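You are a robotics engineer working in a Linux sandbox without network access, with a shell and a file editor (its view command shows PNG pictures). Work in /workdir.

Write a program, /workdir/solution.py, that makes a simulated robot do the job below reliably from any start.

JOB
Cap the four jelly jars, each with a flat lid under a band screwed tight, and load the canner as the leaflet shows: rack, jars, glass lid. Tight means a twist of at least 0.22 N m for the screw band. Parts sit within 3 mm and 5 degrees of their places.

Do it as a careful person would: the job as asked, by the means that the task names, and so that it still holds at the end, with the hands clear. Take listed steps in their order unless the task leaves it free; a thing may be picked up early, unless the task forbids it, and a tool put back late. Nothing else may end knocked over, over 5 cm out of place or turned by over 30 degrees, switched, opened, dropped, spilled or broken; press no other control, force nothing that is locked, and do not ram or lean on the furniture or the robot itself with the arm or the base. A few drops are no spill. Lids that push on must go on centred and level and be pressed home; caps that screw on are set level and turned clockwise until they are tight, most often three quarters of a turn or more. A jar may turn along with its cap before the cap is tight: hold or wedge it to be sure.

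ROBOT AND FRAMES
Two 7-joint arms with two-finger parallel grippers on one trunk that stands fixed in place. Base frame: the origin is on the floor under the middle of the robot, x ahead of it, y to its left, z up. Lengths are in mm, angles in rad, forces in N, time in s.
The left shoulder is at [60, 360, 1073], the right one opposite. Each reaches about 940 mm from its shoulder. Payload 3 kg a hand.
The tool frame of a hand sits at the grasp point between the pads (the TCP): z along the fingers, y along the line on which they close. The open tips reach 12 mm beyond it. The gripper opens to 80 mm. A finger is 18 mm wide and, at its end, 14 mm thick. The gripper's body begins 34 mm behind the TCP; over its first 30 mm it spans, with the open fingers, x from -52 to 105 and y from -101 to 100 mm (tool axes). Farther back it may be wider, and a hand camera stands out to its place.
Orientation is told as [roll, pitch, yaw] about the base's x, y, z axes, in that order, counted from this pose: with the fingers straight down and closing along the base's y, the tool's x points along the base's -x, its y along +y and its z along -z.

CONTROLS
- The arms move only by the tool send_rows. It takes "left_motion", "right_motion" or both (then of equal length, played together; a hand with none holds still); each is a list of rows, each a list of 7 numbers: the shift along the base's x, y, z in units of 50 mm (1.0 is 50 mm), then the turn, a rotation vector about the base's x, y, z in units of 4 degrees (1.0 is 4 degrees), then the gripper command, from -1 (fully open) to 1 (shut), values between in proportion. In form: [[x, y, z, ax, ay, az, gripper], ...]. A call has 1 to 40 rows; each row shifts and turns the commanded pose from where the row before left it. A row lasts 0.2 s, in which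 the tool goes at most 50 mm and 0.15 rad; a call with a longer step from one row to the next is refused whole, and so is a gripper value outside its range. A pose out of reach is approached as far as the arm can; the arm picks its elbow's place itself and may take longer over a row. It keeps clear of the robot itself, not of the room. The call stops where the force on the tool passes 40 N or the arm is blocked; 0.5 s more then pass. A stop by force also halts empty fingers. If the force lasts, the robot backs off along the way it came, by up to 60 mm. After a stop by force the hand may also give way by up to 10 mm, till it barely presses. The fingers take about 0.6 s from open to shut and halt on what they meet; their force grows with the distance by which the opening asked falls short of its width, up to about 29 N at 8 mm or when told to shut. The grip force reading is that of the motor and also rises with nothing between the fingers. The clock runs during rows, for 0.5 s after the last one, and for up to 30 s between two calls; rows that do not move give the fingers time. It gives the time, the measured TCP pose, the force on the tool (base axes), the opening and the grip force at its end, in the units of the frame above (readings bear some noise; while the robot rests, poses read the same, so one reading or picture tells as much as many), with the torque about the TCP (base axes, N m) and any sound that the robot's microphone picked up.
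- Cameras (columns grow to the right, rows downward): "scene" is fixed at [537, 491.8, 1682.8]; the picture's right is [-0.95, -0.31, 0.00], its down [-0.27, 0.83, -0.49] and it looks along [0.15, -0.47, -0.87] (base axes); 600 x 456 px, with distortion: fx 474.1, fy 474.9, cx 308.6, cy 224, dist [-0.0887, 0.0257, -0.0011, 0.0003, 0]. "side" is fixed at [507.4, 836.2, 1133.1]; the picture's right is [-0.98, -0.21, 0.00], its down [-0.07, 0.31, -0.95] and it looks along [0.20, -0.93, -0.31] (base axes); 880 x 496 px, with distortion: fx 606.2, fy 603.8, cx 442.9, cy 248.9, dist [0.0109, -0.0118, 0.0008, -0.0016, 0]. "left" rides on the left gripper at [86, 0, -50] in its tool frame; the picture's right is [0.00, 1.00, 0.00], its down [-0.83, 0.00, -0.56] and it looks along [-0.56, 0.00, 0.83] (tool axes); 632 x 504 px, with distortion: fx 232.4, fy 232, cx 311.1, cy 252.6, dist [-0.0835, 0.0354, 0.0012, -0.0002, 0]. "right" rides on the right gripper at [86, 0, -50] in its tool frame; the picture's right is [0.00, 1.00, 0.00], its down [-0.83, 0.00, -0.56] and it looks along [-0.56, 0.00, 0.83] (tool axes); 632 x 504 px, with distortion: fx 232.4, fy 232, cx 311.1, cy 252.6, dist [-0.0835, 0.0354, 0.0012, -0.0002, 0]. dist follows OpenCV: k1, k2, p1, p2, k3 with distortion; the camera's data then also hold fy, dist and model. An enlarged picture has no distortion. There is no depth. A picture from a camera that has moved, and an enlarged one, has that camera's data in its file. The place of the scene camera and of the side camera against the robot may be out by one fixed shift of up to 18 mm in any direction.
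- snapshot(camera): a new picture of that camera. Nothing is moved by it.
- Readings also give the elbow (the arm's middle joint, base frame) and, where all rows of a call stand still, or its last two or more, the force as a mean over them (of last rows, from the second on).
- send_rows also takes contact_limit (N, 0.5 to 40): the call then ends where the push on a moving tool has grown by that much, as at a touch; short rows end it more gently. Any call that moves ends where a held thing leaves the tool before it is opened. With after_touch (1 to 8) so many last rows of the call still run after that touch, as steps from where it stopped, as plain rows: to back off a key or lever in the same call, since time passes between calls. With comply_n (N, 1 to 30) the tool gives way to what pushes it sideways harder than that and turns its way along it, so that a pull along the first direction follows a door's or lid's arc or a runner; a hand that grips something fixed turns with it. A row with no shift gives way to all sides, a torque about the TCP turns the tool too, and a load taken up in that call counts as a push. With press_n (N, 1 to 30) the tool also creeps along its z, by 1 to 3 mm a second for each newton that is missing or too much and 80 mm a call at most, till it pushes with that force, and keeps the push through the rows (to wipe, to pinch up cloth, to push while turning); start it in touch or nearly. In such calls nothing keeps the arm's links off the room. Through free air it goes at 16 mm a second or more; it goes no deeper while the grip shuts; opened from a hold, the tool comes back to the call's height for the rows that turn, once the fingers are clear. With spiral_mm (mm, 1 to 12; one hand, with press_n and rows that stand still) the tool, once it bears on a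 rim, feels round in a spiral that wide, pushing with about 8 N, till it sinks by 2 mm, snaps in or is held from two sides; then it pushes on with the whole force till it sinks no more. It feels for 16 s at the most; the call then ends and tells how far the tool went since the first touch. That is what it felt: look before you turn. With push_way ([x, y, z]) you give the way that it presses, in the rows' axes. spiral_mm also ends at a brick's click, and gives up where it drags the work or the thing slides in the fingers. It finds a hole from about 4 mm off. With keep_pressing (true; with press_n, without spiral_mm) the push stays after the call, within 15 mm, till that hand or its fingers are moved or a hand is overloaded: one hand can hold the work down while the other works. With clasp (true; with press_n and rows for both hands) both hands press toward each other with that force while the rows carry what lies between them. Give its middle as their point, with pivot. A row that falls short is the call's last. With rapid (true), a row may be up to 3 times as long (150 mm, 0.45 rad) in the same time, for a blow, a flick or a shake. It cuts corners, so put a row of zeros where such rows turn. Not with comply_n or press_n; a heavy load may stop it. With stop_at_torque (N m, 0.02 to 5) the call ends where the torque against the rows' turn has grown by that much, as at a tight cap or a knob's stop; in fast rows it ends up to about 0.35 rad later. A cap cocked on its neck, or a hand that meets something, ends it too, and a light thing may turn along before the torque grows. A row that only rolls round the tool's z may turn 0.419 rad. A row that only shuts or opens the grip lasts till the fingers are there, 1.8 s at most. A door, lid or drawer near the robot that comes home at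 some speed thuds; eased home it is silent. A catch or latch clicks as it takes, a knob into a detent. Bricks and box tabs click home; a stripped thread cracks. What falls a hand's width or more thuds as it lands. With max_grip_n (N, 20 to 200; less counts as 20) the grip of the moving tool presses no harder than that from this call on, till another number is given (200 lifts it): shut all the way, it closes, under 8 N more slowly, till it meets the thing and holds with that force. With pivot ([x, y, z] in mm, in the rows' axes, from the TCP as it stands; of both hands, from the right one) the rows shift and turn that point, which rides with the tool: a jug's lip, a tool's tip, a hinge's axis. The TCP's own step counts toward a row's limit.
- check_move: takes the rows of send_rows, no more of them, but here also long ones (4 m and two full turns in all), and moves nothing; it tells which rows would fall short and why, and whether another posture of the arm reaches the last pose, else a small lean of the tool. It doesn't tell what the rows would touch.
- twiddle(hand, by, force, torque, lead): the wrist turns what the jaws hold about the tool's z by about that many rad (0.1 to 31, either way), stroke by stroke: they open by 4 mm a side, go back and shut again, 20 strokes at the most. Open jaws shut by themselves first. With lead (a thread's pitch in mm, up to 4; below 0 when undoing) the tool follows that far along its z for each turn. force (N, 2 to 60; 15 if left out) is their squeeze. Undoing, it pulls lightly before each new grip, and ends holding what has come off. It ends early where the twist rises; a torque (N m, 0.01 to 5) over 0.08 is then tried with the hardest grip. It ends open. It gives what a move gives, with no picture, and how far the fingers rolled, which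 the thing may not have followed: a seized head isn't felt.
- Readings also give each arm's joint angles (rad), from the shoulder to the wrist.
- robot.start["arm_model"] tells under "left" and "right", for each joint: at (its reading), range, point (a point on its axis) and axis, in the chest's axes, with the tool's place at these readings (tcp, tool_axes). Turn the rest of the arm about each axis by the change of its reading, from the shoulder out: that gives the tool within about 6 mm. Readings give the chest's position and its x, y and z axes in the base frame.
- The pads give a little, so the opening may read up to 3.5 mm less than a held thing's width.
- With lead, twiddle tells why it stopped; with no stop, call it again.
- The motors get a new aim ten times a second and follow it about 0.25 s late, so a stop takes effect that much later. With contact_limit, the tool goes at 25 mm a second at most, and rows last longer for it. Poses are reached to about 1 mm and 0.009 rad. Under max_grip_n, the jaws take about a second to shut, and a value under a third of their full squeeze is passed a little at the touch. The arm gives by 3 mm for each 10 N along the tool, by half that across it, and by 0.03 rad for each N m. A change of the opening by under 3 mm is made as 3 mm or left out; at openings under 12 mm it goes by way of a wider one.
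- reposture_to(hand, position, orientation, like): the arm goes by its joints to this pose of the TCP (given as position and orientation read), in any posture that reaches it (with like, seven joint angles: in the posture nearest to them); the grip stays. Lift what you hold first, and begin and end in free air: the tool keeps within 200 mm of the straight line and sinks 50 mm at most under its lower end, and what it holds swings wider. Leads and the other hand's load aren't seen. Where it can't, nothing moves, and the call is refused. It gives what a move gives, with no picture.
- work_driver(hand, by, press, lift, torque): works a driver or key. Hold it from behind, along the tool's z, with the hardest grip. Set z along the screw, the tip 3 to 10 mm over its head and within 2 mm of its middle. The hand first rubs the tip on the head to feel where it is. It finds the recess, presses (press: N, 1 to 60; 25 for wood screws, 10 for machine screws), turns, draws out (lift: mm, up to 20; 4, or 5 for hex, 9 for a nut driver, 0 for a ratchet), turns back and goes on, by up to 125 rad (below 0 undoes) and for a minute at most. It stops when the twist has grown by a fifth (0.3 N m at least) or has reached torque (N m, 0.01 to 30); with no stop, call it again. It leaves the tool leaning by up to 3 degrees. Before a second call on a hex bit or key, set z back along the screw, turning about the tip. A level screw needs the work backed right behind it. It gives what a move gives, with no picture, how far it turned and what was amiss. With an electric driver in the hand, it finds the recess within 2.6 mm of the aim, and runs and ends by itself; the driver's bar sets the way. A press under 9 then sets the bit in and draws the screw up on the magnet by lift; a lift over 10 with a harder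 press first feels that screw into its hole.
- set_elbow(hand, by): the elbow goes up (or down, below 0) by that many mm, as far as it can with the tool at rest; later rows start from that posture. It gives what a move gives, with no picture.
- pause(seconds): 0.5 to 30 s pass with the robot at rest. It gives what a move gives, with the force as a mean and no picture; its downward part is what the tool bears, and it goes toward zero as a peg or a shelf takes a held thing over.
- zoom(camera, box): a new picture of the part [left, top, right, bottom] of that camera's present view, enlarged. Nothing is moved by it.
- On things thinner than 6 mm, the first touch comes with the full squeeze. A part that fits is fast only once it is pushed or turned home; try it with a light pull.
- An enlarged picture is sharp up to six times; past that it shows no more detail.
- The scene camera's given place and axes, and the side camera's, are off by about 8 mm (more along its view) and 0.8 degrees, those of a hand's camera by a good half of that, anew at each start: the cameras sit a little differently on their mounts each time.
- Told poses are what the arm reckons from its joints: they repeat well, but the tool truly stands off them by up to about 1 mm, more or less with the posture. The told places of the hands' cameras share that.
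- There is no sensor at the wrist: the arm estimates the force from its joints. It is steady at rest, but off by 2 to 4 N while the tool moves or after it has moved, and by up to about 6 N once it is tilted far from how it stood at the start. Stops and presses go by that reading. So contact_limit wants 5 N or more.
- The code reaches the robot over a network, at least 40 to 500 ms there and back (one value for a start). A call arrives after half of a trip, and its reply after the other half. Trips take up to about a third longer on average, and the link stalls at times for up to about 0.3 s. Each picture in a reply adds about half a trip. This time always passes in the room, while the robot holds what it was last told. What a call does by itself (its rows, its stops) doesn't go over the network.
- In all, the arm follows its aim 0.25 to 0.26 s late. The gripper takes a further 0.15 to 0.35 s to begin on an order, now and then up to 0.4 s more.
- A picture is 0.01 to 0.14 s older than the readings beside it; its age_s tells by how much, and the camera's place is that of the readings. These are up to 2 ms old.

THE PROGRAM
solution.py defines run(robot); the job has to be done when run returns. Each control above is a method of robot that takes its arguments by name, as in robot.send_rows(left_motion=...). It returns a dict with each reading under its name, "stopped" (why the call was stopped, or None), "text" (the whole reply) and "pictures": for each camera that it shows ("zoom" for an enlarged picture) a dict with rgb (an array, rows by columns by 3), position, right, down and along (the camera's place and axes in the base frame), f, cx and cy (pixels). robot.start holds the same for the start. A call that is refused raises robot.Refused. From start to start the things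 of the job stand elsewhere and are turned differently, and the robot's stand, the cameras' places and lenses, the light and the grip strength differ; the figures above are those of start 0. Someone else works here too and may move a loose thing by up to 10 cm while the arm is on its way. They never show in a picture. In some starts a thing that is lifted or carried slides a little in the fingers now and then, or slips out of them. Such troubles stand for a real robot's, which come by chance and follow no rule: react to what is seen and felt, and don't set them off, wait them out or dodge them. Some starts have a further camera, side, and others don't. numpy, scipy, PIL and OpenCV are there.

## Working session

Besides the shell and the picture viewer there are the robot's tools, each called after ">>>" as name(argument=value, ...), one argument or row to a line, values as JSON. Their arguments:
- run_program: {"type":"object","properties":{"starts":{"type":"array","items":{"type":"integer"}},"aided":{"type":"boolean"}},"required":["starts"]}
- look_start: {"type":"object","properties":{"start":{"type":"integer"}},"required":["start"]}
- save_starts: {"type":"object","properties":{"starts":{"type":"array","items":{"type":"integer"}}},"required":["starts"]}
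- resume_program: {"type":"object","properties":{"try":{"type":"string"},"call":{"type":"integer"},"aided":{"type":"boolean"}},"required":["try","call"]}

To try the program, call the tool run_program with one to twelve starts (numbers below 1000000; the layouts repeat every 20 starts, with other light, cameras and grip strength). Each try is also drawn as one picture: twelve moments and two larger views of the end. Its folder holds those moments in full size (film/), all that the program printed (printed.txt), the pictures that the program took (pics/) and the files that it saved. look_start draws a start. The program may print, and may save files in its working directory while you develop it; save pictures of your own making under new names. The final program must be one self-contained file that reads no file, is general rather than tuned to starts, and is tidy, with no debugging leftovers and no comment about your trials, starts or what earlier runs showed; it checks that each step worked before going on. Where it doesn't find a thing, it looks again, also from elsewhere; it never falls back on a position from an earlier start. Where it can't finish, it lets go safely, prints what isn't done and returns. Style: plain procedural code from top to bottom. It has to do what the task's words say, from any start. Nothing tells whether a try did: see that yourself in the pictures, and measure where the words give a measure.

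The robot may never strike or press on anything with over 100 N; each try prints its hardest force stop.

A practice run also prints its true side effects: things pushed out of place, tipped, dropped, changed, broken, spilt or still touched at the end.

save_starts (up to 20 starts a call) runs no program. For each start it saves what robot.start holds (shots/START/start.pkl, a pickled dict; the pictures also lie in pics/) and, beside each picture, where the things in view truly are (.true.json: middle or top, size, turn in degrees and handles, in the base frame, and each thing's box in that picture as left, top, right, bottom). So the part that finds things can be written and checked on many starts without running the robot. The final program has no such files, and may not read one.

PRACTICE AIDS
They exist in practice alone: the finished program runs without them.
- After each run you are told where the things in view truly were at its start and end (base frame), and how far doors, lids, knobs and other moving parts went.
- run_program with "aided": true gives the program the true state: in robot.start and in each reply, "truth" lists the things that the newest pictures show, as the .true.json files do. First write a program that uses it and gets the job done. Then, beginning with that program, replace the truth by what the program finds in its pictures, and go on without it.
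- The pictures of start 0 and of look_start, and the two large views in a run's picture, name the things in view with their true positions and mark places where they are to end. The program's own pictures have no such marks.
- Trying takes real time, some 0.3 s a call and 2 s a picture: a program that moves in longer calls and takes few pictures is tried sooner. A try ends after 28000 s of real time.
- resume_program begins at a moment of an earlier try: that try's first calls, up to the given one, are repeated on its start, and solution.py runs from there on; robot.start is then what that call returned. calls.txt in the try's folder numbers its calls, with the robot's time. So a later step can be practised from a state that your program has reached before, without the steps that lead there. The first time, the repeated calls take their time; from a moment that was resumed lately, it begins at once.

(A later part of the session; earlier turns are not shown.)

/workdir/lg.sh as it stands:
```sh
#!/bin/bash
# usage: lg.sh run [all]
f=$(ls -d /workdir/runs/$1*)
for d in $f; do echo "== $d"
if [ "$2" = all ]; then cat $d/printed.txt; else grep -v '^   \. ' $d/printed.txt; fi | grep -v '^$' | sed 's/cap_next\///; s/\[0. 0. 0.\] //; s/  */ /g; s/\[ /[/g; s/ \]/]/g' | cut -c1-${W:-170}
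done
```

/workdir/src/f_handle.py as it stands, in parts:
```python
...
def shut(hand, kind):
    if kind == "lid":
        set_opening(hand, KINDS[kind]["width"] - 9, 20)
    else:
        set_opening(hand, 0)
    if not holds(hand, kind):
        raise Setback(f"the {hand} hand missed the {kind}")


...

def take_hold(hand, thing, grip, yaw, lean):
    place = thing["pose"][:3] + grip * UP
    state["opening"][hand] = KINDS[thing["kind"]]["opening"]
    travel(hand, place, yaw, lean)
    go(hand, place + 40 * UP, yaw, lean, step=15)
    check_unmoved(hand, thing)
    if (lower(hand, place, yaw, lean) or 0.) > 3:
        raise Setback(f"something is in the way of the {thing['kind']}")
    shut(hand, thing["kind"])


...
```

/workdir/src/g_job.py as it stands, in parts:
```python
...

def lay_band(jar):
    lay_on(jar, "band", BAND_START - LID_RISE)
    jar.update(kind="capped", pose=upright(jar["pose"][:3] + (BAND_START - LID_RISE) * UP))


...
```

```bash
cd /workdir && W=190 ./lg.sh 021_start7 all | sed -n '136,770p' | grep -v "view/travel\|recover/\|search\|take_hold/travel\|put/travel" | sed 's/lay_band/lb/; s/lay_lid/ll/; s/take_hold/th/; s/set_opening/so/; s/NOTE stopped in row/ST/; s/(left hand): the force.*//' | sed -n '1,215p' | grep -v "th/lower\|twist_tight\|withdraw"
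```

```text
GOODS 142 band[874,340,764] band[792,340,764] band[631,340,768] capped[631,174,815] jar[711,174,814] jar[791,172,814] jar[871,172,814] lid[711,257,762] lid[792,257,762] lid[872,255,762]
FIT 144 run_down/locate capped [633.53 173.96 816.37] d[2.5 0.1 1.4] s0.90/120 | [634.0, 173.0] 817.0 y50.0 t0
 . 146 t245 run_down/th l [633. 173.1 861.3] e[-0.5 -0.9 0.9] y1.435 l0.004 w63.2 g0.2 F[-1.1, -0.1, 1.1] M-0.03
CHK 147 run_down/th/check_unmoved capped [633.53 173.96 816.37] ds0.90/120 | [634.0, 173.0] 817.0
 . 151 t252 run_down/th/shut/so l [633.3 173.8 820.7] y1.435 l-0.003 w54.2 g27.2 F[-0.5, 0.9, 0.1] M-0.11
 . 152 t253 run_down l [633.7 173.7 820.6] e[0.2 -0.2 4.6] y1.435 l-0.003 w54.2 g26.9 F[-3.9, 2.3, 10.3] M-0.1
 . 153 t261 run_down l [635. 173. 819.6] e[1.5 -0.9 7.5] y2.824 l-0.008 w54.2 g27.2 F[0.3, -0.3, 14.2] M-0.03
 . 154 t262 run_down l [633.2 174.2 819.6] e[-0.3 0.3 0.] y2.820 l-0.007 w54.2 g27.0 F[0.0, 0.4, 0.9] M-0.06
 . 155 t264 run_down/so l [633.3 174.1 820.7] y2.820 l-0.007 w63.2 g0.1 F[0.4, -0.4, -0.1] M-0.09
 . 156 t268 run_down l [633.6 174. 820.3] e[0.1 0.1 0.7] y1.441 l-0.005 w63.2 g0.1 F[0.2, 0.2, -0.2] M-0.08
 . 157 t270 run_down/shut/so l [633.7 174.2 820.3] y1.440 l-0.005 w55.0 g27.3 F[0.2, 0.0, 0.0] M-0.04
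 . 158 t271 run_down l [633.8 174.1 820.2] e[0.3 0.1 4.9] y1.440 l-0.005 w55.0 g27.6 F[-2.7, 1.2, 8.1] M-0.05
 . 159 t279 run_down l [634.3 172.7 817.3] e[0.8 -1.3 5.9] y2.819 l-0.008 w55.0 g27.0 F[-2.9, 1.1, 11.6] M0.05
 . 160 t281 run_down l [633.7 174.1 817.8] e[0.2 0.1 0.5] y2.817 l-0.005 w55.0 g26.0 F[-1.1, -0.1, -0.2] M-0.02
 . 161 t283 run_down/so l [633.6 174.1 817.7] y2.817 l-0.005 w62.8 g0.1 F[-1.0, 0.1, 0.1] M-0.05
 . 162 t285 run_down l [633.3 173.7 842.4] e[-0.2 -0.3 0.1] y2.817 l-0.005 w62.8 g0.1 F[-0.2, 0.3, -1.6] M-0.03
FIT 165 run_down/locate capped [632.98 172.75 815.96] d[-0.6 -1.2 1.3] s0.91/120 | [634.0, 173.0] 817.0 y-149.0 t0
FIT 167 tighten/pick/locate capped [632.84 172.85 816.06] d[-0.1 0.1 0.1] s0.91/120 | [634.0, 173.0] 817.0 y-149.0 t0
PLAN left capped merit 4.00 gap 4.00 grip 0.00 lean 0.00 yaw -3.46
 . 169 t291 tighten/pick/th l [632.6 172.5 855.9] e[-0.2 -0.3 -0.2] y2.825 l0.000 w62.8 g0.0 F[-1.3, 0.4, 0.7] M0.03
CHK 170 tighten/pick/th/check_unmoved capped [632.84 172.85 816.06] d[0. 1.2 0.] s0.83/120 | [634.0, 173.0] 817.0
 . 174 t297 tighten/pick/th/shut/so l [633.2 172.9 815.8] y2.824 l0.002 w55.0 g27.0 F[-1.1, -0.9, 1.0] M-0.03
 . 175 t299 tighten/pick l [633. 173.1 830.9] e[0.1 0.3 -0.1] y2.824 l0.002 w55.0 g27.6 F[-1.4, 0.7, -3.9] M-0.05
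 . 176 t300 tighten/travel l [632.7 173.4 928.3] e[-0.2 0.5 -0.3] y2.824 l0.002 w55.0 g27.0 F[-1.4, 0.8, -1.6] M0.0
 . 177 t305 tighten/travel l [651.3 249.1 990.9] e[1.3 -0.9 0.9] y-0.906 l-0.004 w55.0 g27.2 F[-0.8, -0.3, -2.7] M-0.05
FIT 178 tighten/held_pose capped [651.01 248.58 991.67] [146.6 0.2 0.1] d[-0.3 -0.5 0.8] s0.84/154 | [652.0, 248.0] 992.0 y-3.0 t0
 . 179 t307 tighten l [650.6 249.6 989.1] e[0.7 -0.6 -0.1] y-0.897 l-0.004 w55.0 g27.2 F[0.1, -0.4, -2.1] M-0.07
 . 180 t311 tighten r [600.5 -149.4 1059.7] e[0.5 0.6 -0.3] y1.571 l0.002 w80.0 g0.1 F[-2.1, -0.2, 0.5] M0.02
 . 181 t314 tighten r [650.5 -49.1 1040.4] e[0.5 0.9 0.4] y1.571 l1.325 w80.0 g0.1 F[-0.2, 0.7, -3.5] M-0.05
 . 182 t316 tighten r [649.9 140.9 985.1] e[-0.1 0.9 -0.4] y1.568 l1.332 w80.0 g0.0 F[-0.3, 0.7, -3.4] M0.01
 . 183 t318 tighten r [650.4 196.9 958.3] e[0.4 0.3 -0.3] y1.569 l1.332 w80.0 g0.0 F[0.8, 1.0, -3.8] M0.09
 . 184 t320 tighten r [649.8 247.4 945.7] e[-0.2 0.3 -0.5] y1.571 l1.329 w80.0 g0.1 F[-1.3, -1.0, -3.6] M-0.02
 . 185 t321 tighten/shut/so r [650.8 247.3 945.6] y1.570 l1.328 w55.4 g26.9 F[0.8, 0.5, -3.5] M0.05
 . 199 t341 tighten/put l [633.2 172.4 851.8] e[0.4 -0.4 0.7] y-1.082 l0.002 w54.2 g25.1 F[-0.9, 0.0, -0.8] M-0.01
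FIT 200 tighten/put/held_pose capped [632.79 172.52 852.11] [136.3 0.2 0.2] d[-0.4 0.1 0.3] s0.91/154 | [634.0, 172.0] 852.0 y-6.0 t0
 . 201 t344 tighten/put/lower l [633.4 172.5 828.3] e[0.4 -0.1 0.5] y-1.082 l0.002 w54.2 g25.4 F[-0.4, 0.7, -1.4] M0.05
 . 202 t346 tighten/put/lower l [633.1 172.3 819.9] e[0.1 -0.3 0.1] y-1.082 l0.002 w54.2 g25.2 F[-0.6, 0.0, -1.1] M-0.2
 . 203 t347 tighten/put/lower l [633.8 171.8 816.4] e[0.8 -0.8 7.6] y-1.082 l0.002 w54.2 g24.9 F[-0.8, 1.0, 0.3] M-0.18 ST 6 
 . 204 t348 tighten/put/let_go/so l [632.5 172. 816.3] y-1.074 l-0.004 w60.5 g0.1 F[-1.4, -0.8, 0.7] M0.01
 . 205 t350 tighten/put/let_go l [633.3 172.4 840.9] e[-0.5 0.6 -0.5] y-1.074 l-0.004 w60.5 g0.1 F[-1.6, -0.4, -0.5] M0.0
FIT 208 ll/locate jar [712.02 174.49 813.28] d[1.1 0.7 -0.7] s0.90/150 | [712.0, 174.0] 814.0 y-90.0 t0
FIT 210 ll/pick/locate lid [711.4 257.24 764.93] d[0.5 0.1 2.9] s0.95/60 | [712.0, 257.0] 766.0 y-90.0 t0
PLAN left lid merit 4.00 gap 4.00 grip 8.30 lean 0.00 yaw -1.22
 . 212 t358 ll/pick/th l [710.9 257.5 813.3] e[-0.5 0.3 0.1] y-1.222 l-0.004 w57.3 g0.1 F[-0.2, 1.5, 0.4] M-0.12
CHK 213 ll/pick/th/check_unmoved lid [711.4 257.24 764.93] d[0. -1.2 0.] s0.95/60 | [712.0, 257.0] 766.0
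 . 217 t364 ll/pick/th/shut/so l [711.3 257.6 772.9] y-1.220 l-0.002 w47.6 g16.8 F[-1.7, 0.2, -0.5] M-0.07
 . 218 t366 ll/pick l [711.5 257.4 788.2] e[0. 0.2 -0.2] y-1.220 l-0.002 w47.6 g15.9 F[0.6, 1.2, -2.1] M-0.03
 . 221 t370 ll/put l [712. 174.8 859.4] e[-0. 0.3 -0.4] y-1.220 l-0.002 w47.6 g16.5 F[-1.0, 0.1, 1.5] M0.09
FIT 222 ll/put/held_pose lid [711.58 175.28 852.15] [-0. -1.3 -0.4] d[-0.4 0.5 1.] s0.94/60 | [712.0, 175.0] 853.0 y-90.0 t0
CHK 223 ll/put/check_unmoved jar [712.02 174.49 813.28] d[-0.6 -0.6 0.] s0.76/103 | [712.0, 174.0] 814.0
 . 224 t373 ll/put/lower l [711.6 174.3 836.] e[-0.6 0.4 0.3] y-1.220 l-0.002 w47.6 g16.1 F[-1.3, 0.4, 0.3] M-0.1
 . 225 t374 ll/put/lower l [711.8 174.3 827.2] e[-0.4 0.4 -0.5] y-1.220 l-0.004 w47.6 g16.4 F[-0.2, 0.7, 1.0] M-0.05
 . 226 t376 ll/put/lower l [712.9 174.1 825.8] e[0.7 0.2 9.1] y-1.220 l-0.002 w47.6 g16.3 F[-1.1, -0.3, 0.7] M0.09 ST 5 
 . 227 t377 ll/put/let_go/so l [712.9 174.1 825.7] y-1.220 l-0.002 w58.5 g0.0 F[-1.2, -0.3, 0.0] M0.09
 . 228 t378 ll/put/let_go l [712.8 173.9 850.6] e[-0.1 -0.2 -0.2] y-1.220 l-0.002 w58.5 g0.0 F[-1.5, 0.6, -1.8] M-0.1
FIT 231 ll/locate lidded [713.01 174.24 814.73] d[1. -0.3 -0.1] s0.96/60 | [713.0, 174.0] 815.0 y-90.0 t0
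FIT 233 lb/locate lidded [713.09 174.23 814.72] d[0.1 -0. -0.] s0.96/60 | [713.0, 174.0] 815.0 y-90.0 t0
FIT 235 lb/pick/locate band [791.53 340.27 767.15] d[-1. -0.2 3.2] s0.85/120 | [791.0, 340.0] 768.0 y-90.0 t0
PLAN left band merit 4.00 gap 4.00 grip 2.00 lean 0.00 yaw -1.22
 . 237 t388 lb/pick/th l [791.4 339.9 808.9] e[-0.1 -0.4 -0.3] y-1.222 l0.000 w63.6 g0.0 F[-0.3, 0.9, 0.0] M-0.08
CHK 238 lb/pick/th/check_unmoved band [791.53 340.27 767.15] d[-1.2 0.6 2.] s0.78/120 | [791.0, 340.0] 768.0
 . 242 t394 lb/pick/th/shut/so l [791.6 340.3 768.7] y-1.215 l0.005 w55.0 g27.3 F[-1.5, 0.5, -0.4] M-0.13
 . 243 t396 lb/pick l [791.1 340.5 783.8] e[-0.5 0.3 -0.2] y-1.215 l0.005 w55.0 g27.2 F[-0.9, 0.2, -2.4] M-0.08
 . 246 t401 lb/put l [713.4 174.1 859.2] e[0.3 -0.1 -0.3] y-1.220 l0.003 w55.0 g26.9 F[0.5, -0.4, 0.6] M-0.05
FIT 247 lb/put/held_pose band [712.74 174.95 859.53] d[-0.7 0.8 2.3] s0.91/138 | [714.0, 174.0] 859.0 y-90.0 t0
CHK 248 lb/put/check_unmoved lidded [713.09 174.23 814.72] d[-0.6 0. 0.] s0.95/32 | [713.0, 174.0] 815.0
 . 249 t404 lb/put/lower l [712.9 173.4 834.3] e[-0.5 0.1 0.1] y-1.220 l0.003 w55.0 g27.4 F[-0.3, 0.5, 0.5] M-0.06
 . 250 t405 lb/put/lower l [713.7 173.2 827.9] e[0.3 -0.1 1.7] y-1.220 l0.002 w55.0 g26.7 F[-1.9, 0.1, 4.8] M-0.04
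 . 251 t406 lb/put/lower l [713.7 172.9 827.5] e[0.3 -0.4 12.3] y-1.222 l0.004 w55.0 g27.0 F[-1.2, -0.6, -0.3] M0.12 ST 4 
Setback: the band did not come to rest at its place.
 . 258 t415 park/travel r [519.6 -350. 1019.7] e[-0.4 0. -0.3] y-0.002 l0.003 w80.0 g0.0 F[-1.2, 1.7, -1.5] M0.13
GOODS 272 band[871,337,768] band[631,339,768] capped[631,173,819] jar[790,173,814] jar[871,171,814] lid[791,256,762] lid[873,256,762] lidded[711,173,816]
FIT 274 lb/locate lidded [713.33 174.19 814.8] d[2. 1.6 -0.7] s0.96/60 | [713.0, 174.0] 815.0 y-90.0 t0
 . 276 t450 lb/put l [713.5 174.7 858.7] e[0.2 0.5 -0.9] y-1.223 l0.007 w55.0 g27.0 F[-0.4, -0.2, 0.8] M-0.01
FIT 277 lb/put/held_pose band [712.93 175.32 859.3] [-0.1 1.4 0.9] d[-0.6 0.6 2.6] s0.92/138 | [713.0, 175.0] 860.0 y-90.0 t2
CHK 278 lb/put/check_unmoved lidded [713.33 174.19 814.8] d[-0.6 1.2 2.] s0.94/30 | [713.0, 174.0] 815.0
 . 279 t452 lb/put l [713.1 173.5 859.9] e[-0.5 0. 0.6] y-1.222 l-0.023 w55.0 g27.6 F[0.3, 0.3, -0.7] M0.11
 . 280 t454 lb/put/lower l [713.9 173.2 833.5] e[0.3 -0.3 -0.5] y-1.223 l-0.023 w55.0 g27.2 F[-2.1, -0.4, 1.6] M-0.08
 . 281 t456 lb/put/lower l [713.9 173.2 827.6] e[0.3 -0.3 1.6] y-1.223 l-0.021 w55.0 g27.3 F[-2.1, 0.3, 3.9] M-0.11
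 . 282 t457 lb/put/lower l [714. 172.7 826.3] e[0.4 -0.8 11.3] y-1.218 l-0.024 w55.0 g26.5 F[-1.2, -0.4, 0.0] M0.03 ST 3 
Setback: the band did not come to rest at its place.
GOODS 308 band[874,340,764] band[793,342,764] band[631,340,768] capped[631,170,815] jar[793,172,810] jar[872,172,814] lid[793,257,762] lid[871,255,766] lidded[713,174,816]
FIT 310 lb/locate lidded [713.81 174.73 814.78] d[1.2 1. -0.7] s0.97/60 | [714.0, 174.0] 815.0 y-90.0 t0
FIT 312 lb/pick/locate band [791.2 340.78 767.39] d[-1.4 -1.2 3.4] s0.86/120 | [791.0, 341.0] 768.0 y-89.0 t0
PLAN left band merit 4.00 gap 4.00 grip 2.00 lean 0.00 yaw -1.29
 . 314 t510 lb/pick/th l [791.7 340.7 809.7] e[0.5 -0.1 0.3] y-1.290 l-0.002 w62.8 g0.1 F[-1.4, -0.9, 1.0] M0.08
CHK 315 lb/pick/th/check_unmoved band [791.2 340.78 767.39] d[-0.6 -0.6 0.] s0.73/120 | [791.0, 341.0] 768.0
 . 319 t516 lb/pick/th/shut/so l [791.5 340.6 768.9] y-1.290 l0.000 w54.6 g26.8 F[-1.1, -0.9, 1.1] M0.03
 . 320 t517 lb/pick l [791.6 341. 784.4] e[0.3 0.3 0.2] y-1.290 l0.002 w54.6 g27.0 F[-0.3, 0.2, -1.1] M0.0
 . 323 t523 lb/put l [714.2 175.2 859.4] e[0.4 0.5 -0.2] y-1.290 l0.000 w54.6 g26.4 F[-0.5, -0.2, 1.3] M0.0
FIT 324 lb/put/held_pose band [713.52 175.88 859.36] [0. -0. 0.4] d[-0.7 0.7 2.] s0.91/138 | [714.0, 175.0] 859.0 y-89.0 t0
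CHK 325 lb/put/check_unmoved lidded [713.81 174.73 814.78] d[-0.6 0.6 0.] s0.95/31 | [714.0, 174.0] 815.0
 . 326 t525 lb/put/lower l [713.3 174.1 834.2] e[-0.7 0.2 -0.4] y-1.290 l0.000 w54.6 g26.8 F[-1.1, 0.6, 0.8] M-0.01
 . 327 t526 lb/put/lower l [714.2 174. 826.9] e[0.2 0.1 0.3] y-1.290 l0.003 w54.6 g27.3 F[-0.9, 0.5, 3.2] M-0.05
 . 328 t528 lb/put/lower l [713.7 174.2 823.5] e[-0.3 0.3 7.9] y-1.288 l0.005 w54.2 g26.6 F[-0.7, -0.3, 2.8] M0.1 ST 5 
 . 329 t529 lb/put/let_go/so l [713.7 174.2 823.4] y-1.288 l0.005 w63.2 g0.1 F[-0.8, -0.5, 2.4] M0.1
 . 330 t531 lb/put/let_go l [713.9 173.8 848.4] e[0.2 -0.4 -0.1] y-1.288 l-0.002 w63.2 g0.1 F[-1.0, 0.2, -1.2] M-0.05
FIT 333 run_down/locate capped [713.72 174.66 822.18] d[-0.1 -0.1 -0.4] s0.94/120 | [714.0, 174.0] 823.0 y-88.0 t0
 . 335 t540 run_down/th l [714.4 173.9 865.6] e[0.7 -0.8 -0.6] y1.471 l0.005 w63.2 g0.0 F[-0.7, 0.6, 0.4] M-0.08
CHK 336 run_down/th/check_unmoved capped [713.72 174.66 822.18] d[0. 0.6 0.] s0.90/120 | [714.0, 174.0] 823.0
 . 340 t546 run_down/th/shut/so l [713.8 174.3 826.2] y1.473 l-0.003 w54.2 g26.7 F[-0.1, -0.3, 0.0] M-0.09
 . 341 t547 run_down l [714.2 174.2 826.2] e[0.3 -0.3 4.6] y1.473 l-0.003 w54.2 g27.3 F[-3.5, 0.7, 9.2] M-0.09
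 . 342 t555 run_down l [714.5 173.2 821.7] e[0.6 -1.3 4.] y2.859 l-0.004 w54.2 g26.2 F[-1.1, -1.4, 7.9] M-0.08
 . 343 t556 run_down l [713.9 174.5 822.] e[0. -0. 0.3] y2.859 l-0.000 w54.2 g26.2 F[-0.7, -1.0, 0.6] M-0.07
 . 344 t557 run_down/so l [713.9 174.5 822.] y2.859 l-0.000 w63.2 g0.1 F[-0.8, -0.6, -0.2] M-0.04
 . 345 t562 run_down l [713.9 174.1 822.] e[0. -0.4 0.3] y1.475 l-0.002 w63.2 g0.0 F[-1.2, 0.2, -0.8] M-0.11
 . 346 t563 run_down/shut/so l [713.9 174.2 821.9] y1.473 l0.000 w55.0 g26.8 F[-0.7, -0.2, -0.8] M-0.14
 . 347 t564 run_down l [714.2 174.1 821.9] e[0.3 -0.3 4.6] y1.473 l0.000 w55.0 g27.7 F[-3.3, 0.7, 6.7] M-0.12
 . 348 t572 run_down l [715.2 173.4 818.3] e[1.3 -1. 4.9] y2.859 l-0.003 w55.0 g27.2 F[-1.4, -1.9, 8.8] M-0.04
 . 349 t574 run_down l [713.5 174.5 818.5] e[-0.4 0.1 0.2] y2.857 l0.002 w55.0 g27.1 F[-0.4, -0.4, 0.6] M-0.05
 . 350 t575 run_down/so l [713.6 174.4 818.4] y2.857 l0.002 w63.2 g0.1 F[-0.2, -1.3, -0.1] M-0.05
 . 351 t577 run_down l [713.3 174.5 842.8] e[-0.6 0.1 -0.5] y2.857 l0.002 w63.2 g0.0 F[-0.3, -0.4, -1.4] M-0.15
FIT 354 run_down/locate capped [712.09 173.59 815.76] d[-1.6 -1.1 1.3] s0.90/120 | [713.0, 174.0] 817.0 y73.0 t0
FIT 356 tighten/pick/locate capped [712.07 173.52 815.93] d[-0. -0.1 0.2] s0.91/120 | [713.0, 174.0] 817.0 y73.0 t0
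PLAN left capped merit 4.00 gap 4.00 grip 0.00 lean 0.00 yaw -2.20
 . 358 t585 tighten/pick/th l [711.7 173.8 856.2] e[-0.4 0.3 0.3] y-2.204 l0.000 w63.2 g0.1 F[-0.3, -0.7, 0.4] M-0.04
CHK 359 tighten/pick/th/check_unmoved capped [712.07 173.52 815.93] d[0. 0.6 0.] s0.93/120 | [713.0, 174.0] 817.0
 . 363 t590 tighten/pick/th/shut/so l [712.1 173.6 815.9] y-2.202 l0.000 w55.0 g27.3 F[-0.9, -0.6, -0.1] M-0.03
 . 364 t592 tighten/pick l [711.5 173.9 830.8] e[-0.6 0.2 -0.1] y-2.202 l0.000 w55.0 g26.7 F[-0.2, -0.8, -2.2] M-0.09
 . 365 t594 tighten/travel l [711.5 173.9 928.3] e[-0.4 0.1 -0.3] y-2.202 l0.002 w55.0 g27.3 F[-0.1, -0.4, -3.3] M0.13
 . 366 t596 tighten/travel l [650.2 249. 990.2] e[0.2 -1. 0.2] y-0.904 l-0.004 w55.0 g26.6 F[0.2, -1.1, -3.7] M0.04
FIT 367 tighten/held_pose capped [649.08 249.97 991.1] [74.4 -0.1 0.1] d[-1.1 1. 0.9] s0.83/154 | [650.0, 250.0] 991.0 y147.0 t0
 . 368 t599 tighten l [650.7 248.8 988.9] e[-0.2 -0.1 -0.2] y-0.899 l0.003 w55.0 g26.9 F[-0.2, 0.4, -2.0] M0.06
 . 369 t602 tighten r [599.9 -149.2 1059.5] e[-0.1 0.8 -0.5] y1.574 l0.000 w80.0 g0.0 F[-1.9, 0.1, -0.7] M0.05
 . 370 t605 tighten r [649.9 -49.5 1040.3] e[-0.1 0.5 0.3] y1.570 l1.328 w80.0 g0.1 F[0.5, 1.3, -3.8] M0.02
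 . 371 t607 tighten r [649.5 140.6 985.6] e[-0.5 0.6 0.1] y1.571 l1.327 w80.0 g0.0 F[0.1, 0.1, -5.1] M0.01
 . 372 t609 tighten r [649.7 196.8 957.9] e[-0.3 0.2 -0.7] y1.571 l1.328 w80.0 g0.0 F[0.8, -0.2, -2.1] M0.1
 . 373 t611 tighten r [649.2 247.3 946.8] e[-0.8 0.2 0.6] y1.569 l1.335 w80.0 g0.1 F[-0.1, -0.6, -3.0] M-0.07
 . 374 t613 tighten/shut/so r [650.2 247.3 946.5] y1.570 l1.335 w55.0 g27.1 F[1.1, -0.2, -2.8] M-0.07
 . 394 t639 tighten/put l [712.4 173.9 850.7] e[0.3 0.4 -0.2] y-1.223 l0.002 w54.2 g25.1 F[-0.1, -0.7, -1.4] M0.04
FIT 395 tighten/put/held_pose capped [711.48 175.06 851.3] [56.1 0.1 -0.] d[-0.9 1.2 0.6] s0.89/154 | [712.0, 174.0] 851.0 y143.0 t0
 . 396 t642 tighten/put/lower l [712.5 172.1 827.7] e[-0.1 -0.1 0.4] y-1.223 l0.002 w54.2 g24.6 F[-0.5, -0.9, -1.7] M0.06
 . 397 t643 tighten/put/lower l [712.5 171.9 819.4] e[-0.1 -0.3 0.1] y-1.215 l0.002 w54.2 g24.8 F[-0.5, 0.6, -1.1] M-0.01
 . 398 t645 tighten/put/lower l [713.4 172. 816.6] e[0.8 -0.2 8.3] y-1.213 l0.004 w54.2 g24.9 F[0.1, 0.2, -0.1] M0.02 ST 6 
 . 399 t646 tighten/put/let_go/so l [713.3 171.9 816.7] y-1.213 l-0.004 w60.1 g0.1 F[-0.6, 0.2, -0.4] M-0.06
 . 400 t648 tighten/put/let_go l [712.5 171.5 841.] e[-0.9 -0.5 -0.6] y-1.215 l-0.004 w60.1 g0.1 F[-0.5, -0.5, -2.0] M-0.06
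FIT 403 ll/locate jar [792.42 174.58 813.36] d[-0.1 2.6 3.4] s0.90/150 | [792.0, 174.0] 814.0 y-90.0 t0
FIT 405 ll/pick/locate lid [791.93 257.08 764.56] d[-0.6 0.1 2.6] s0.94/60 | [792.0, 257.0] 766.0 y-90.0 t0
PLAN left lid merit 4.00 gap 4.00 grip 8.30 lean 0.00 yaw -1.29
 . 407 t656 ll/pick/th l [791.5 256.8 813.6] e[-0.4 -0.3 0.7] y-1.286 l0.002 w57.3 g0.0 F[-0.5, 1.1, 0.8] M-0.1
CHK 408 ll/pick/th/check_unmoved lid [791.93 257.08 764.56] d[-1.2 1.2 2.] s0.94/60 | [792.0, 257.0] 766.0
 . 412 t662 ll/pick/th/shut/so l [791.6 256.9 773.1] y-1.293 l-0.002 w46.8 g17.7 F[-1.2, 0.3, 1.3] M0.01
 . 413 t663 ll/pick l [791.4 257.1 787.9] e[-0.4 0.1 -0.] y-1.293 l-0.002 w47.2 g18.4 F[-0.4, -0.9, -1.2] M-0.13
 . 416 t668 ll/put l [792.4 174.5 859.8] e[-0. -0.1 -0.1] y-1.284 l-0.004 w47.2 g17.7 F[-0.7, -1.1, -0.4] M0.08
FIT 417 ll/put/held_pose lid [791.76 175.22 852.62] [0.1 -1.4 -0.3] d[-0.6 0.7 1.1] s0.87/60 | [793.0, 175.0] 853.0 y-89.0 t0
CHK 418 ll/put/check_unmoved jar [792.42 174.58 813.36] d[-0.6 -0.6 0.] s0.79/103 | [792.0, 174.0] 814.0
 . 419 t670 ll/put/lower l [792.3 174. 835.7] e[-0.4 0.2 -0.] y-1.284 l-0.004 w47.2 g17.8 F[-0.6, -0.2, 0.5] M0.03
 . 420 t671 ll/put/lower l [792.2 174. 827.8] e[-0.5 0.2 0.1] y-1.293 l-0.003 w47.2 g18.0 F[-0.3, 0.3, 0.8] M0.1
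 . 421 t673 ll/put/lower l [792.8 173.8 825.9] e[0.1 0. 9.2] y-1.295 l-0.001 w47.2 g18.4 F[-0.1, -0.2, 0.4] M0.01 ST 6 
 . 422 t674 ll/put/let_go/so l [792.8 173.8 825.8] y-1.295 l-0.001 w58.1 g0.0 F[-0.1, -0.3, 0.3] M0.03
 . 423 t676 ll/put/let_go l [792.6 173.9 850.3] e[-0.2 0.1 -0.6] y-1.286 l0.003 w58.1 g0.1 F[-1.2, 0.7, 0.0] M0.06
FIT 426 ll/locate lidded [793.25 174.22 814.7] d[0.8 -0.4 -0.2] s0.96/60 | [793.0, 174.0] 815.0 y-90.0 t0
FIT 428 lb/locate lidded [793.56 173.73 814.64] d[0.3 -0.5 -0.1] s0.97/60 | [793.0, 174.0] 815.0 y-90.0 t0
FIT 430 lb/pick/locate band [631.24 340. 767.06] d[0.2 -0.3 -0.9] s0.89/120 | [632.0, 340.0] 768.0 y-90.0 t0
PLAN left band merit 2.24 gap 2.24 grip 2.00 lean 0.00 yaw -0.87
 . 432 t686 lb/pick/th l [631.4 339.8 809.] e[0.2 -0.2 -0.1] y-0.873 l-0.000 w63.2 g0.1 F[-0.3, 0.1, 0.1] M-0.07
CHK 433 lb/pick/th/check_unmoved band [631.24 340. 767.06] d[-1.2 0.6 2.] s0.77/120 | [632.0, 340.0] 768.0
 . 437 t692 lb/pick/th/shut/so l [631.6 339.8 769.4] y-0.866 l0.002 w54.6 g26.7 F[0.1, 0.6, 0.3] M0.02
```

```bash
cd /workdir && W=190 ./lg.sh 021_start7 all | sed -n '440,720p' | grep -v "view/travel\|recover/set\|recover/travel\|search\|take_hold/travel\|put/travel" | sed 's/lay_band/lb/; s/lay_lid/ll/; s/take_hold/th/; s/set_opening/so/; s/NOTE stopped in row/ST/; s/(left hand): the force.*//' | grep -v "twist_tight\|withdraw" | awk '!/th\/lower/ || /ST/' | cut -c1-150
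```

```text
FIT 426 ll/locate lidded [793.25 174.22 814.7] d[0.8 -0.4 -0.2] s0.96/60 | [793.0, 174.0] 815.0 y-90.0 t0
FIT 428 lb/locate lidded [793.56 173.73 814.64] d[0.3 -0.5 -0.1] s0.97/60 | [793.0, 174.0] 815.0 y-90.0 t0
FIT 430 lb/pick/locate band [631.24 340. 767.06] d[0.2 -0.3 -0.9] s0.89/120 | [632.0, 340.0] 768.0 y-90.0 t0
PLAN left band merit 2.24 gap 2.24 grip 2.00 lean 0.00 yaw -0.87
 . 432 t686 lb/pick/th l [631.4 339.8 809.] e[0.2 -0.2 -0.1] y-0.873 l-0.000 w63.2 g0.1 F[-0.3, 0.1, 0.1] M-0.07
CHK 433 lb/pick/th/check_unmoved band [631.24 340. 767.06] d[-1.2 0.6 2.] s0.77/120 | [632.0, 340.0] 768.0
 . 437 t692 lb/pick/th/shut/so l [631.6 339.8 769.4] y-0.866 l0.002 w54.6 g26.7 F[0.1, 0.6, 0.3] M0.02
 . 438 t694 lb/pick l [631.3 339.7 783.8] e[-0. -0.2 -0.4] y-0.866 l0.002 w54.6 g26.8 F[-1.7, -0.2, -0.6] M-0.02
 . 441 t699 lb/put l [793.9 173.6 859.7] e[0.3 -0.1 0.3] y-0.869 l-0.002 w54.6 g27.0 F[0.6, -0.2, 1.0] M-0.06
FIT 442 lb/put/held_pose band [793.13 174.35 858.84] [0. 0.4 0.] d[-0.8 0.7 1.1] s0.77/138 | [794.0, 174.0] 859.0 y-90.0 t0
CHK 443 lb/put/check_unmoved lidded [793.56 173.73 814.64] d[0. -0.6 -2.] s0.93/32 | [793.0, 174.0] 815.0
 . 444 t702 lb/put/lower l [794.2 172.7 835.8] e[-0.1 -0.2 0.5] y-0.869 l-0.004 w54.6 g27.0 F[-0.8, -0.1, 1.0] M0.01
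 . 445 t703 lb/put/lower l [794.3 172.7 828.4] e[0. -0.2 1.1] y-0.869 l-0.000 w54.6 g27.0 F[0.3, 0.3, 3.0] M0.13
 . 446 t705 lb/put/lower l [794.3 172.1 825.6] e[0. -0.8 9.3] y-0.869 l0.002 w54.6 g27.1 F[0.2, -0.2, 1.6] M-0.06 ST 5 
 . 447 t706 lb/put/let_go/so l [794.3 172.1 825.6] y-0.867 l0.002 w62.8 g0.1 F[0.3, -0.6, 1.3] M-0.07
 . 448 t708 lb/put/let_go l [794.5 172.6 850.1] e[0.2 0.5 -0.5] y-0.869 l0.005 w62.8 g0.1 F[-1.2, -1.5, -0.7] M-0.05
FIT 451 run_down/locate capped [803.81 160.03 819.64] d[10.3 -13.7 -2.8] s0.39/120 | [713.0, 172.0] 817.0 y144.0 t0
FIT 453 run_down/locate capped [803.8 159.86 819.51] d[10.2 -13.9 -2.9] s0.40/120 | [713.0, 172.0] 817.0 y144.0 t0
Setback: the capped is not where it was.
 . 460 t721 park/travel r [519.2 -350.7 1019.2] e[-0.8 -0.7 -0.8] y-0.002 l0.006 w80.0 g0.0 F[-0.4, 0.7, -0.6] M-0.05
GOODS 472 band[874,340,764] band[743,230,756] capped[630,170,815] capped[712,170,815] jar[872,172,814] lid[874,255,762] lidded[807,159,816]
FIT 474 bring_nearer/pick/locate lidded [808.61 159.2 816.17] d[1.4 0.7 0.7] s0.96/60 | [808.0, 160.0] 820.0 y-56.0 t7
PLAN left lidded merit 4.00 gap 4.00 grip 1.00 lean 0.00 yaw -2.13
 . 476 t751 bring_nearer/pick/th l [808.5 159.6 856.9] e[-0.1 0.4 -0.3] y-2.133 l-0.004 w61.6 g0.2 F[-0.5, 0.1, -0.1] M-0.1
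CHK 477 bring_nearer/pick/th/check_unmoved lidded [808.61 159.2 816.17] d[-0.6 1.2 2.] s0.71/60 | [808.0, 160.0] 820.0
 . 481 t761 bring_nearer/pick/th/shut/so l [808.8 159.5 817.1] y-2.133 l-0.002 w51.1 g26.8 F[-1.4, 0.7, 0.2] M-0.04
 . 482 t762 bring_nearer/pick l [808.4 159.5 831.4] e[-0.3 0.3 -0.8] y-2.133 l-0.003 w51.1 g27.6 F[-1.1, -0.1, -3.3] M-0.16
 . 485 t767 bring_nearer/put l [789.7 170.4 848.7] e[0.2 -0.1 -0.3] y-2.126 l-0.002 w51.1 g27.0 F[0.2, -0.4, -1.8] M-0.06
FIT 486 bring_nearer/put/held_pose lidded [790.98 170.78 846.62] [0.1 0.6 1.6] d[1.3 0.4 -1.1] s0.60/78 | [793.0, 170.0] 851.0 y-57.0 t5
 . 487 t769 bring_nearer/put/lower l [789.5 169.6 826.9] e[0.6 -0.1 -0.2] y-2.126 l-0.002 w51.1 g26.9 F[-0.1, -0.3, -0.3] M0.02
 . 488 t770 bring_nearer/put/lower l [789.2 169.4 819.2] e[0.3 -0.3 0.1] y-2.126 l-0.002 w51.1 g26.9 F[-0.9, -0.2, -1.4] M0.15
 . 489 t772 bring_nearer/put/lower l [789.5 168.8 817.2] e[0.6 -0.9 9.1] y-2.126 l-0.002 w51.1 g27.2 F[0.1, -1.1, 0.9] M0.08 ST 6 
 . 490 t773 bring_nearer/put/let_go/so l [788.4 169.1 817.2] y-2.126 l-0.002 w62.0 g0.1 F[0.2, -0.1, 0.2] M0.09
 . 491 t775 bring_nearer/put/let_go l [788.5 169.2 841.8] e[-1. 0.4 -0.4] y-2.133 l0.000 w62.0 g0.1 F[-0.5, -0.7, 0.2] M0.08
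FIT 494 lb/locate lidded [792.99 168.23 815.99] d[3.5 -2.3 3.] s0.95/60 | [792.0, 169.0] 819.0 y-57.0 t5
FIT 496 lb/pick/locate band [871.86 339.72 767.3] d[-1.7 -0.7 3.3] s0.84/120 | [872.0, 340.0] 768.0 y-90.0 t0
PLAN left band merit -1.11 gap 0.29 grip 2.00 lean 0.14 yaw -0.03
 . 498 t786 lb/pick/th l [871. 339.3 809.5] e[-0.9 -0.4 0.2] y-0.031 l0.140 w62.0 g0.2 F[-0.5, 0.6, 0.7] M0.06
CHK 499 lb/pick/th/check_unmoved band [871.86 339.72 767.3] d[-1.8 0.6 2.] s0.79/120 | [872.0, 340.0] 768.0
 . 503 t792 lb/pick/th/shut/so l [872.3 339.8 773.3] y-0.027 l0.145 w55.0 g27.6 F[0.2, 0.2, 5.3] M0.05
 . 504 t794 lb/pick l [871.4 339.7 783.3] e[-0.5 0.3 -4.6] y-0.028 l0.141 w55.0 g27.0 F[0.0, -0.6, -1.6] M-0.08
 . 507 t799 lb/put l [793. 168.3 861.] e[0. 0.1 0.2] y-0.033 l0.145 w55.0 g27.3 F[-0.3, -0.3, -1.1] M0.06
FIT 508 lb/put/held_pose band [791.39 167.88 856.75] [-0.1 -0.5 0.1] d[-1.6 -0.4 -2.2] s0.68/138 | [792.0, 167.0] 857.0 y-91.0 t0
CHK 509 lb/put/check_unmoved lidded [792.99 168.23 815.99] d[-2.4 -1.2 -2.] s0.79/37 | [791.0, 167.0] 819.0
 . 510 t802 lb/put/lower l [794.1 168.1 839.7] e[-0.5 -0.1 -0.3] y-0.033 l0.145 w55.0 g26.9 F[1.3, 0.0, 0.1] M-0.05
 . 511 t803 lb/put/lower l [794.8 168.6 832.9] e[0.2 0.4 0.9] y-0.033 l0.143 w55.0 g27.5 F[-0.4, -0.6, 5.1] M0.04
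 . 512 t805 lb/put/lower l [796.5 169.2 828.7] e[1.9 1. 7.7] y-0.026 l0.148 w55.0 g26.8 F[-0.4, -1.6, 3.3] M0.0 ST 7 
 . 513 t806 lb/put/let_go/so l [796.6 169.2 828.6] y-0.026 l0.148 w62.8 g0.0 F[-0.8, -1.5, 1.5] M-0.03
 . 514 t808 lb/put/let_go l [796.6 169.3 853.8] e[0.1 0.1 0.1] y-0.026 l0.148 w62.8 g0.1 F[0.6, 0.0, -1.0] M-0.03
FIT 517 run_down/locate capped [794.56 168.38 821.68] d[1.6 0.2 -2.1] s0.76/120 | [794.0, 168.0] 832.0 y-90.0 t15
 . 519 t814 run_down/th l [795.2 168.1 865.9] e[0.6 -0.3 0.2] y1.490 l0.000 w62.8 g0.1 F[-0.9, 0.1, 0.9] M-0.17
CHK 520 run_down/th/check_unmoved capped [794.56 168.38 821.68] d[-0.6 -1.8 0.] s0.53/120 | [794.0, 168.0] 832.0
 . 524 t821 run_down/th/shut/so l [794.3 168. 825.2] y1.494 l0.000 w55.4 g27.0 F[-0.2, -0.1, 0.5] M0.08
 . 525 t822 run_down l [794.5 168.3 822.6] e[-0.1 -0.1 1.4] y1.492 l0.002 w55.4 g26.9 F[-0.5, 1.1, 3.8] M0.03
 . 526 t830 run_down l [794.6 167.3 821.7] e[-0. -1.1 4.4] y2.873 l-0.005 w55.4 g26.8 F[0.7, -0.4, 6.8] M0.1
 . 527 t832 run_down l [795. 168.1 821.7] e[0.4 -0.3 0.] y2.876 l-0.002 w55.4 g26.7 F[0.0, -0.7, -0.2] M0.06
 . 528 t833 run_down/so l [794.9 167.9 821.7] y2.878 l-0.002 w63.6 g0.0 F[0.0, 0.3, -0.9] M0.04
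 . 529 t837 run_down l [794.7 168. 822.2] e[0.1 -0.4 0.5] y1.492 l0.005 w63.6 g0.0 F[1.1, -0.1, 0.9] M-0.08
 . 530 t839 run_down/shut/so l [794.6 168.2 822.1] y1.492 l0.005 w54.6 g27.1 F[1.2, -0.1, 0.5] M-0.03
 . 531 t840 run_down l [794.9 167.9 821.7] e[0.3 -0.4 4.4] y1.492 l0.004 w55.0 g26.5 F[-0.8, 0.5, 6.8] M-0.03
 . 532 t848 run_down l [796.6 167.3 821.3] e[2. -1. 7.8] y2.878 l-0.009 w55.0 g27.3 F[1.6, -3.0, 12.2] M-0.03
 . 533 t850 run_down l [794.5 167.8 821.9] e[-0.1 -0.5 0.6] y2.876 l0.000 w55.0 g27.3 F[0.3, -0.6, -0.5] M-0.05
 . 534 t851 run_down/so l [794.5 167.8 821.9] y2.876 l0.000 w62.8 g0.0 F[-0.2, -0.3, -0.8] M-0.07
 . 535 t852 run_down l [794.9 168.2 846.4] e[0.3 -0.1 0.1] y2.876 l0.000 w62.8 g0.2 F[-1.3, -0.1, -0.7] M-0.18
FIT 538 run_down/locate capped [793.14 167.12 819.91] d[-1.4 -1.3 5.8] s0.67/120 | [793.0, 168.0] 834.0 y159.0 t25
Setback: the band did not go down its thread.
GOODS 556 band[741,229,756] capped[631,171,819] capped[711,170,815] jar[870,168,814] lid[872,251,762]
GOODS 562 band[741,229,756] capped[711,170,815] capped[631,171,819] capped[789,166,823] jar[872,170,810] lid[872,253,762]
FIT 564 run_down/locate capped [797.01 167.07 823.04] d[8.2 0.8 0.] s0.55/120 | [793.0, 168.0] 834.0 y159.0 t25
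 . 566 t913 run_down/th l [796. 167.6 866.1] e[-1. 0.5 -0.9] y1.499 l-0.002 w62.8 g0.0 F[0.3, 1.2, 1.2] M-0.06
CHK 567 run_down/th/check_unmoved capped [797.01 167.07 823.04] d[1.8 -1.2 -2.] s0.45/120 | [793.0, 168.0] 834.0
Setback: the capped has moved.
GOODS 586 band[741,228,756] capped[631,168,815] capped[711,168,815] jar[870,168,814] lid[872,252,762]
GOODS 592 band[741,228,756] capped[711,168,815] capped[631,168,815] capped[789,167,823] jar[877,170,802] lid[872,252,762]
FIT 594 run_down/locate capped [797.01 166.95 823.11] d[8.2 0.2 0.1] s0.58/120 | [793.0, 168.0] 834.0 y159.0 t25
 . 596 t969 run_down/th l [796.5 166.1 866.6] e[-0.5 -0.8 -0.5] y1.492 l-0.003 w62.8 g0.1 F[-0.2, -0.7, 1.5] M0.0
CHK 597 run_down/th/check_unmoved capped [797.01 166.95 823.11] d[1.8 -0.6 -2.] s0.45/120 | [793.0, 168.0] 834.0
Setback: the capped has moved.
GOODS 616 band[742,229,756] capped[629,169,815] capped[711,169,815] jar[871,168,814] lid[873,253,762]
GOODS 622 band[742,229,756] capped[711,169,815] capped[631,171,815] capped[791,168,819] jar[873,169,810] lid[873,253,762]
FIT 624 run_down/locate capped [797.08 167.18 824.45] d[6.2 -0.5 5.4] s0.55/120 | [793.0, 168.0] 834.0 y159.0 t25
 . 626 t1025 run_down/th l [797.4 166.6 868.4] e[0.3 -0.6 -0.] y1.494 l-0.005 w62.8 g0.1 F[-1.4, -0.6, 1.0] M-0.05
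CHK 627 run_down/th/check_unmoved capped [797.08 167.18 824.45] d[1.8 -1.8 -2.] s0.44/120 | [793.0, 168.0] 834.0
Setback: the capped has moved.
GOODS 646 band[741,229,756] capped[631,172,819] capped[711,168,815] jar[871,168,814] lid[872,252,762]
GOODS 652 band[741,228,756] capped[711,168,815] capped[631,168,815] jar[877,170,802] lid[872,252,762] lidded[796,165,808]
GOODS 658 band[741,229,756] capped[629,170,815] capped[711,168,815] jar[871,165,810] lid[872,252,762]
FIT 660 bring_nearer/pick/locate jar [871.72 171.03 812.94] d[1.1 6.2 2.9] s0.90/150 | [871.0, 172.0] 814.0 y-90.0 t0
PLAN left jar merit 1.91 gap 4.00 grip 1.00 lean -0.21 yaw -3.11
 . 662 t1094 bring_nearer/pick/th l [871.2 170.9 854.2] e[-0.5 -0.1 0.3] y-3.108 l-0.210 w61.6 g0.0 F[-1.1, 0.7, -0.3] M-0.11
CHK 663 bring_nearer/pick/th/check_unmoved jar [871.72 171.03 812.94] d[-1.2 1.2 0.] s0.69/150 | [871.0, 172.0] 814.0
 . 667 t1100 bring_nearer/pick/th/shut/so l [871.3 171.5 813.9] y-3.107 l-0.211 w48.4 g27.3 F[0.1, 0.1, 0.9] M-0.02
 . 668 t1102 bring_nearer/pick l [871.8 170.4 828.4] e[0.2 -0.8 -0.4] y-3.107 l-0.211 w48.4 g26.7 F[-1.7, -0.7, -2.8] M-0.09
 . 671 t1107 bring_nearer/put l [812.4 168.1 874.] e[5.9 -1. 24.7] y-2.762 l-0.230 w48.4 g26.8 F[6.1, 0.3, 34.2] M0.03
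 . 672 t1108 bring_nearer/put l [813.6 167.7 873.2] e[7.1 -1.4 23.9] y-2.763 l-0.229 w48.4 g26.7 F[0.7, -1.8, 1.0] M0.17 NOTE stops so far: 1, the har
Setback: the left arm was stopped on its way.
 . 680 t1117 clear_hands/put_back/put l [871.3 171.1 849.] e[-0.4 0.1 0.1] y-2.902 l-0.229 w48.4 g27.5 F[0.4, 0.7, -0.2] M-0.15 NOTE stops so far: 1, 
FIT 681 clear_hands/put_back/put/held_pose jar [872.9 171.1 851.91] [12. -1.1 5.4] d[1.6 0. 3.9] s0.67/168 | [871.0, 170.0] 854.0 y-79.0 t3
 . 682 t1119 clear_hands/put_back/put l [863. 172.2 848.9] e[-0.5 0.1 -0.1] y-2.896 l-0.132 w48.4 g26.2 F[0.7, -1.4, -0.5] M-0.02 NOTE stops so far: 1
 . 683 t1120 clear_hands/put_back/put l [863. 172.2 849.1] e[-0.5 0.1 0.1] y-2.896 l-0.132 w48.4 g27.3 F[0.5, -1.4, -0.4] M0.01 NOTE stops so far: 1, 
 . 684 t1122 clear_hands/put_back/put l [863.1 172.6 849.1] e[-0.4 0.5 0.1] y-2.902 l-0.136 w48.4 g26.8 F[-0.2, 0.1, -1.7] M-0.02 NOTE stops so far: 1
 . 685 t1123 clear_hands/put_back/travel l [862.9 172.2 926.9] e[0.3 -0.2 -0.1] y-2.902 l-0.136 w48.4 g27.4 F[0.3, -1.3, -2.6] M0.15 NOTE stops so far
 . 686 t1124 clear_hands/put_back/travel l [863.2 173.2 927.2] e[0.4 0.1 0.2] y-2.902 l-0.136 w48.4 g26.6 F[-0.9, -2.2, -2.8] M0.07 NOTE stops so far:
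 . 687 t1125 clear_hands/put_back/travel l [863.3 173.2 927.3] e[0.5 0.1 0.3] y-2.902 l-0.136 w48.4 g26.9 F[-0.9, -2.2, -2.9] M0.08 NOTE stops so far:
 . 688 t1126 clear_hands/put_back/travel l [862.5 173.4 927.] e[-0.3 0.3 0.] y-2.902 l-0.136 w48.4 g27.1 F[-0.5, -1.5, -3.0] M0.03 NOTE stops so far: 
Setback: the left arm fell short of its goal.
 . 691 t1129 recover/put_back/travel l [863.4 173.1 926.5] e[0.4 0. -0.5] y-2.904 l-0.136 w48.4 g26.8 F[-1.0, 0.7, -2.9] M-0.08 NOTE stops so far: 1, 
 . 692 t1130 recover/put_back/travel l [863.4 173.2 926.8] e[0.4 0.1 -0.2] y-2.902 l-0.136 w48.4 g26.3 F[-0.9, 0.6, -2.7] M-0.06 NOTE stops so far: 1,
 . 693 t1131 recover/put_back/travel l [863.4 173.2 926.7] e[0.4 0.1 -0.3] y-2.902 l-0.136 w48.4 g26.6 F[-0.9, 0.7, -2.9] M-0.08 NOTE stops so far: 1,
Setback: the left arm fell short of its goal.
```

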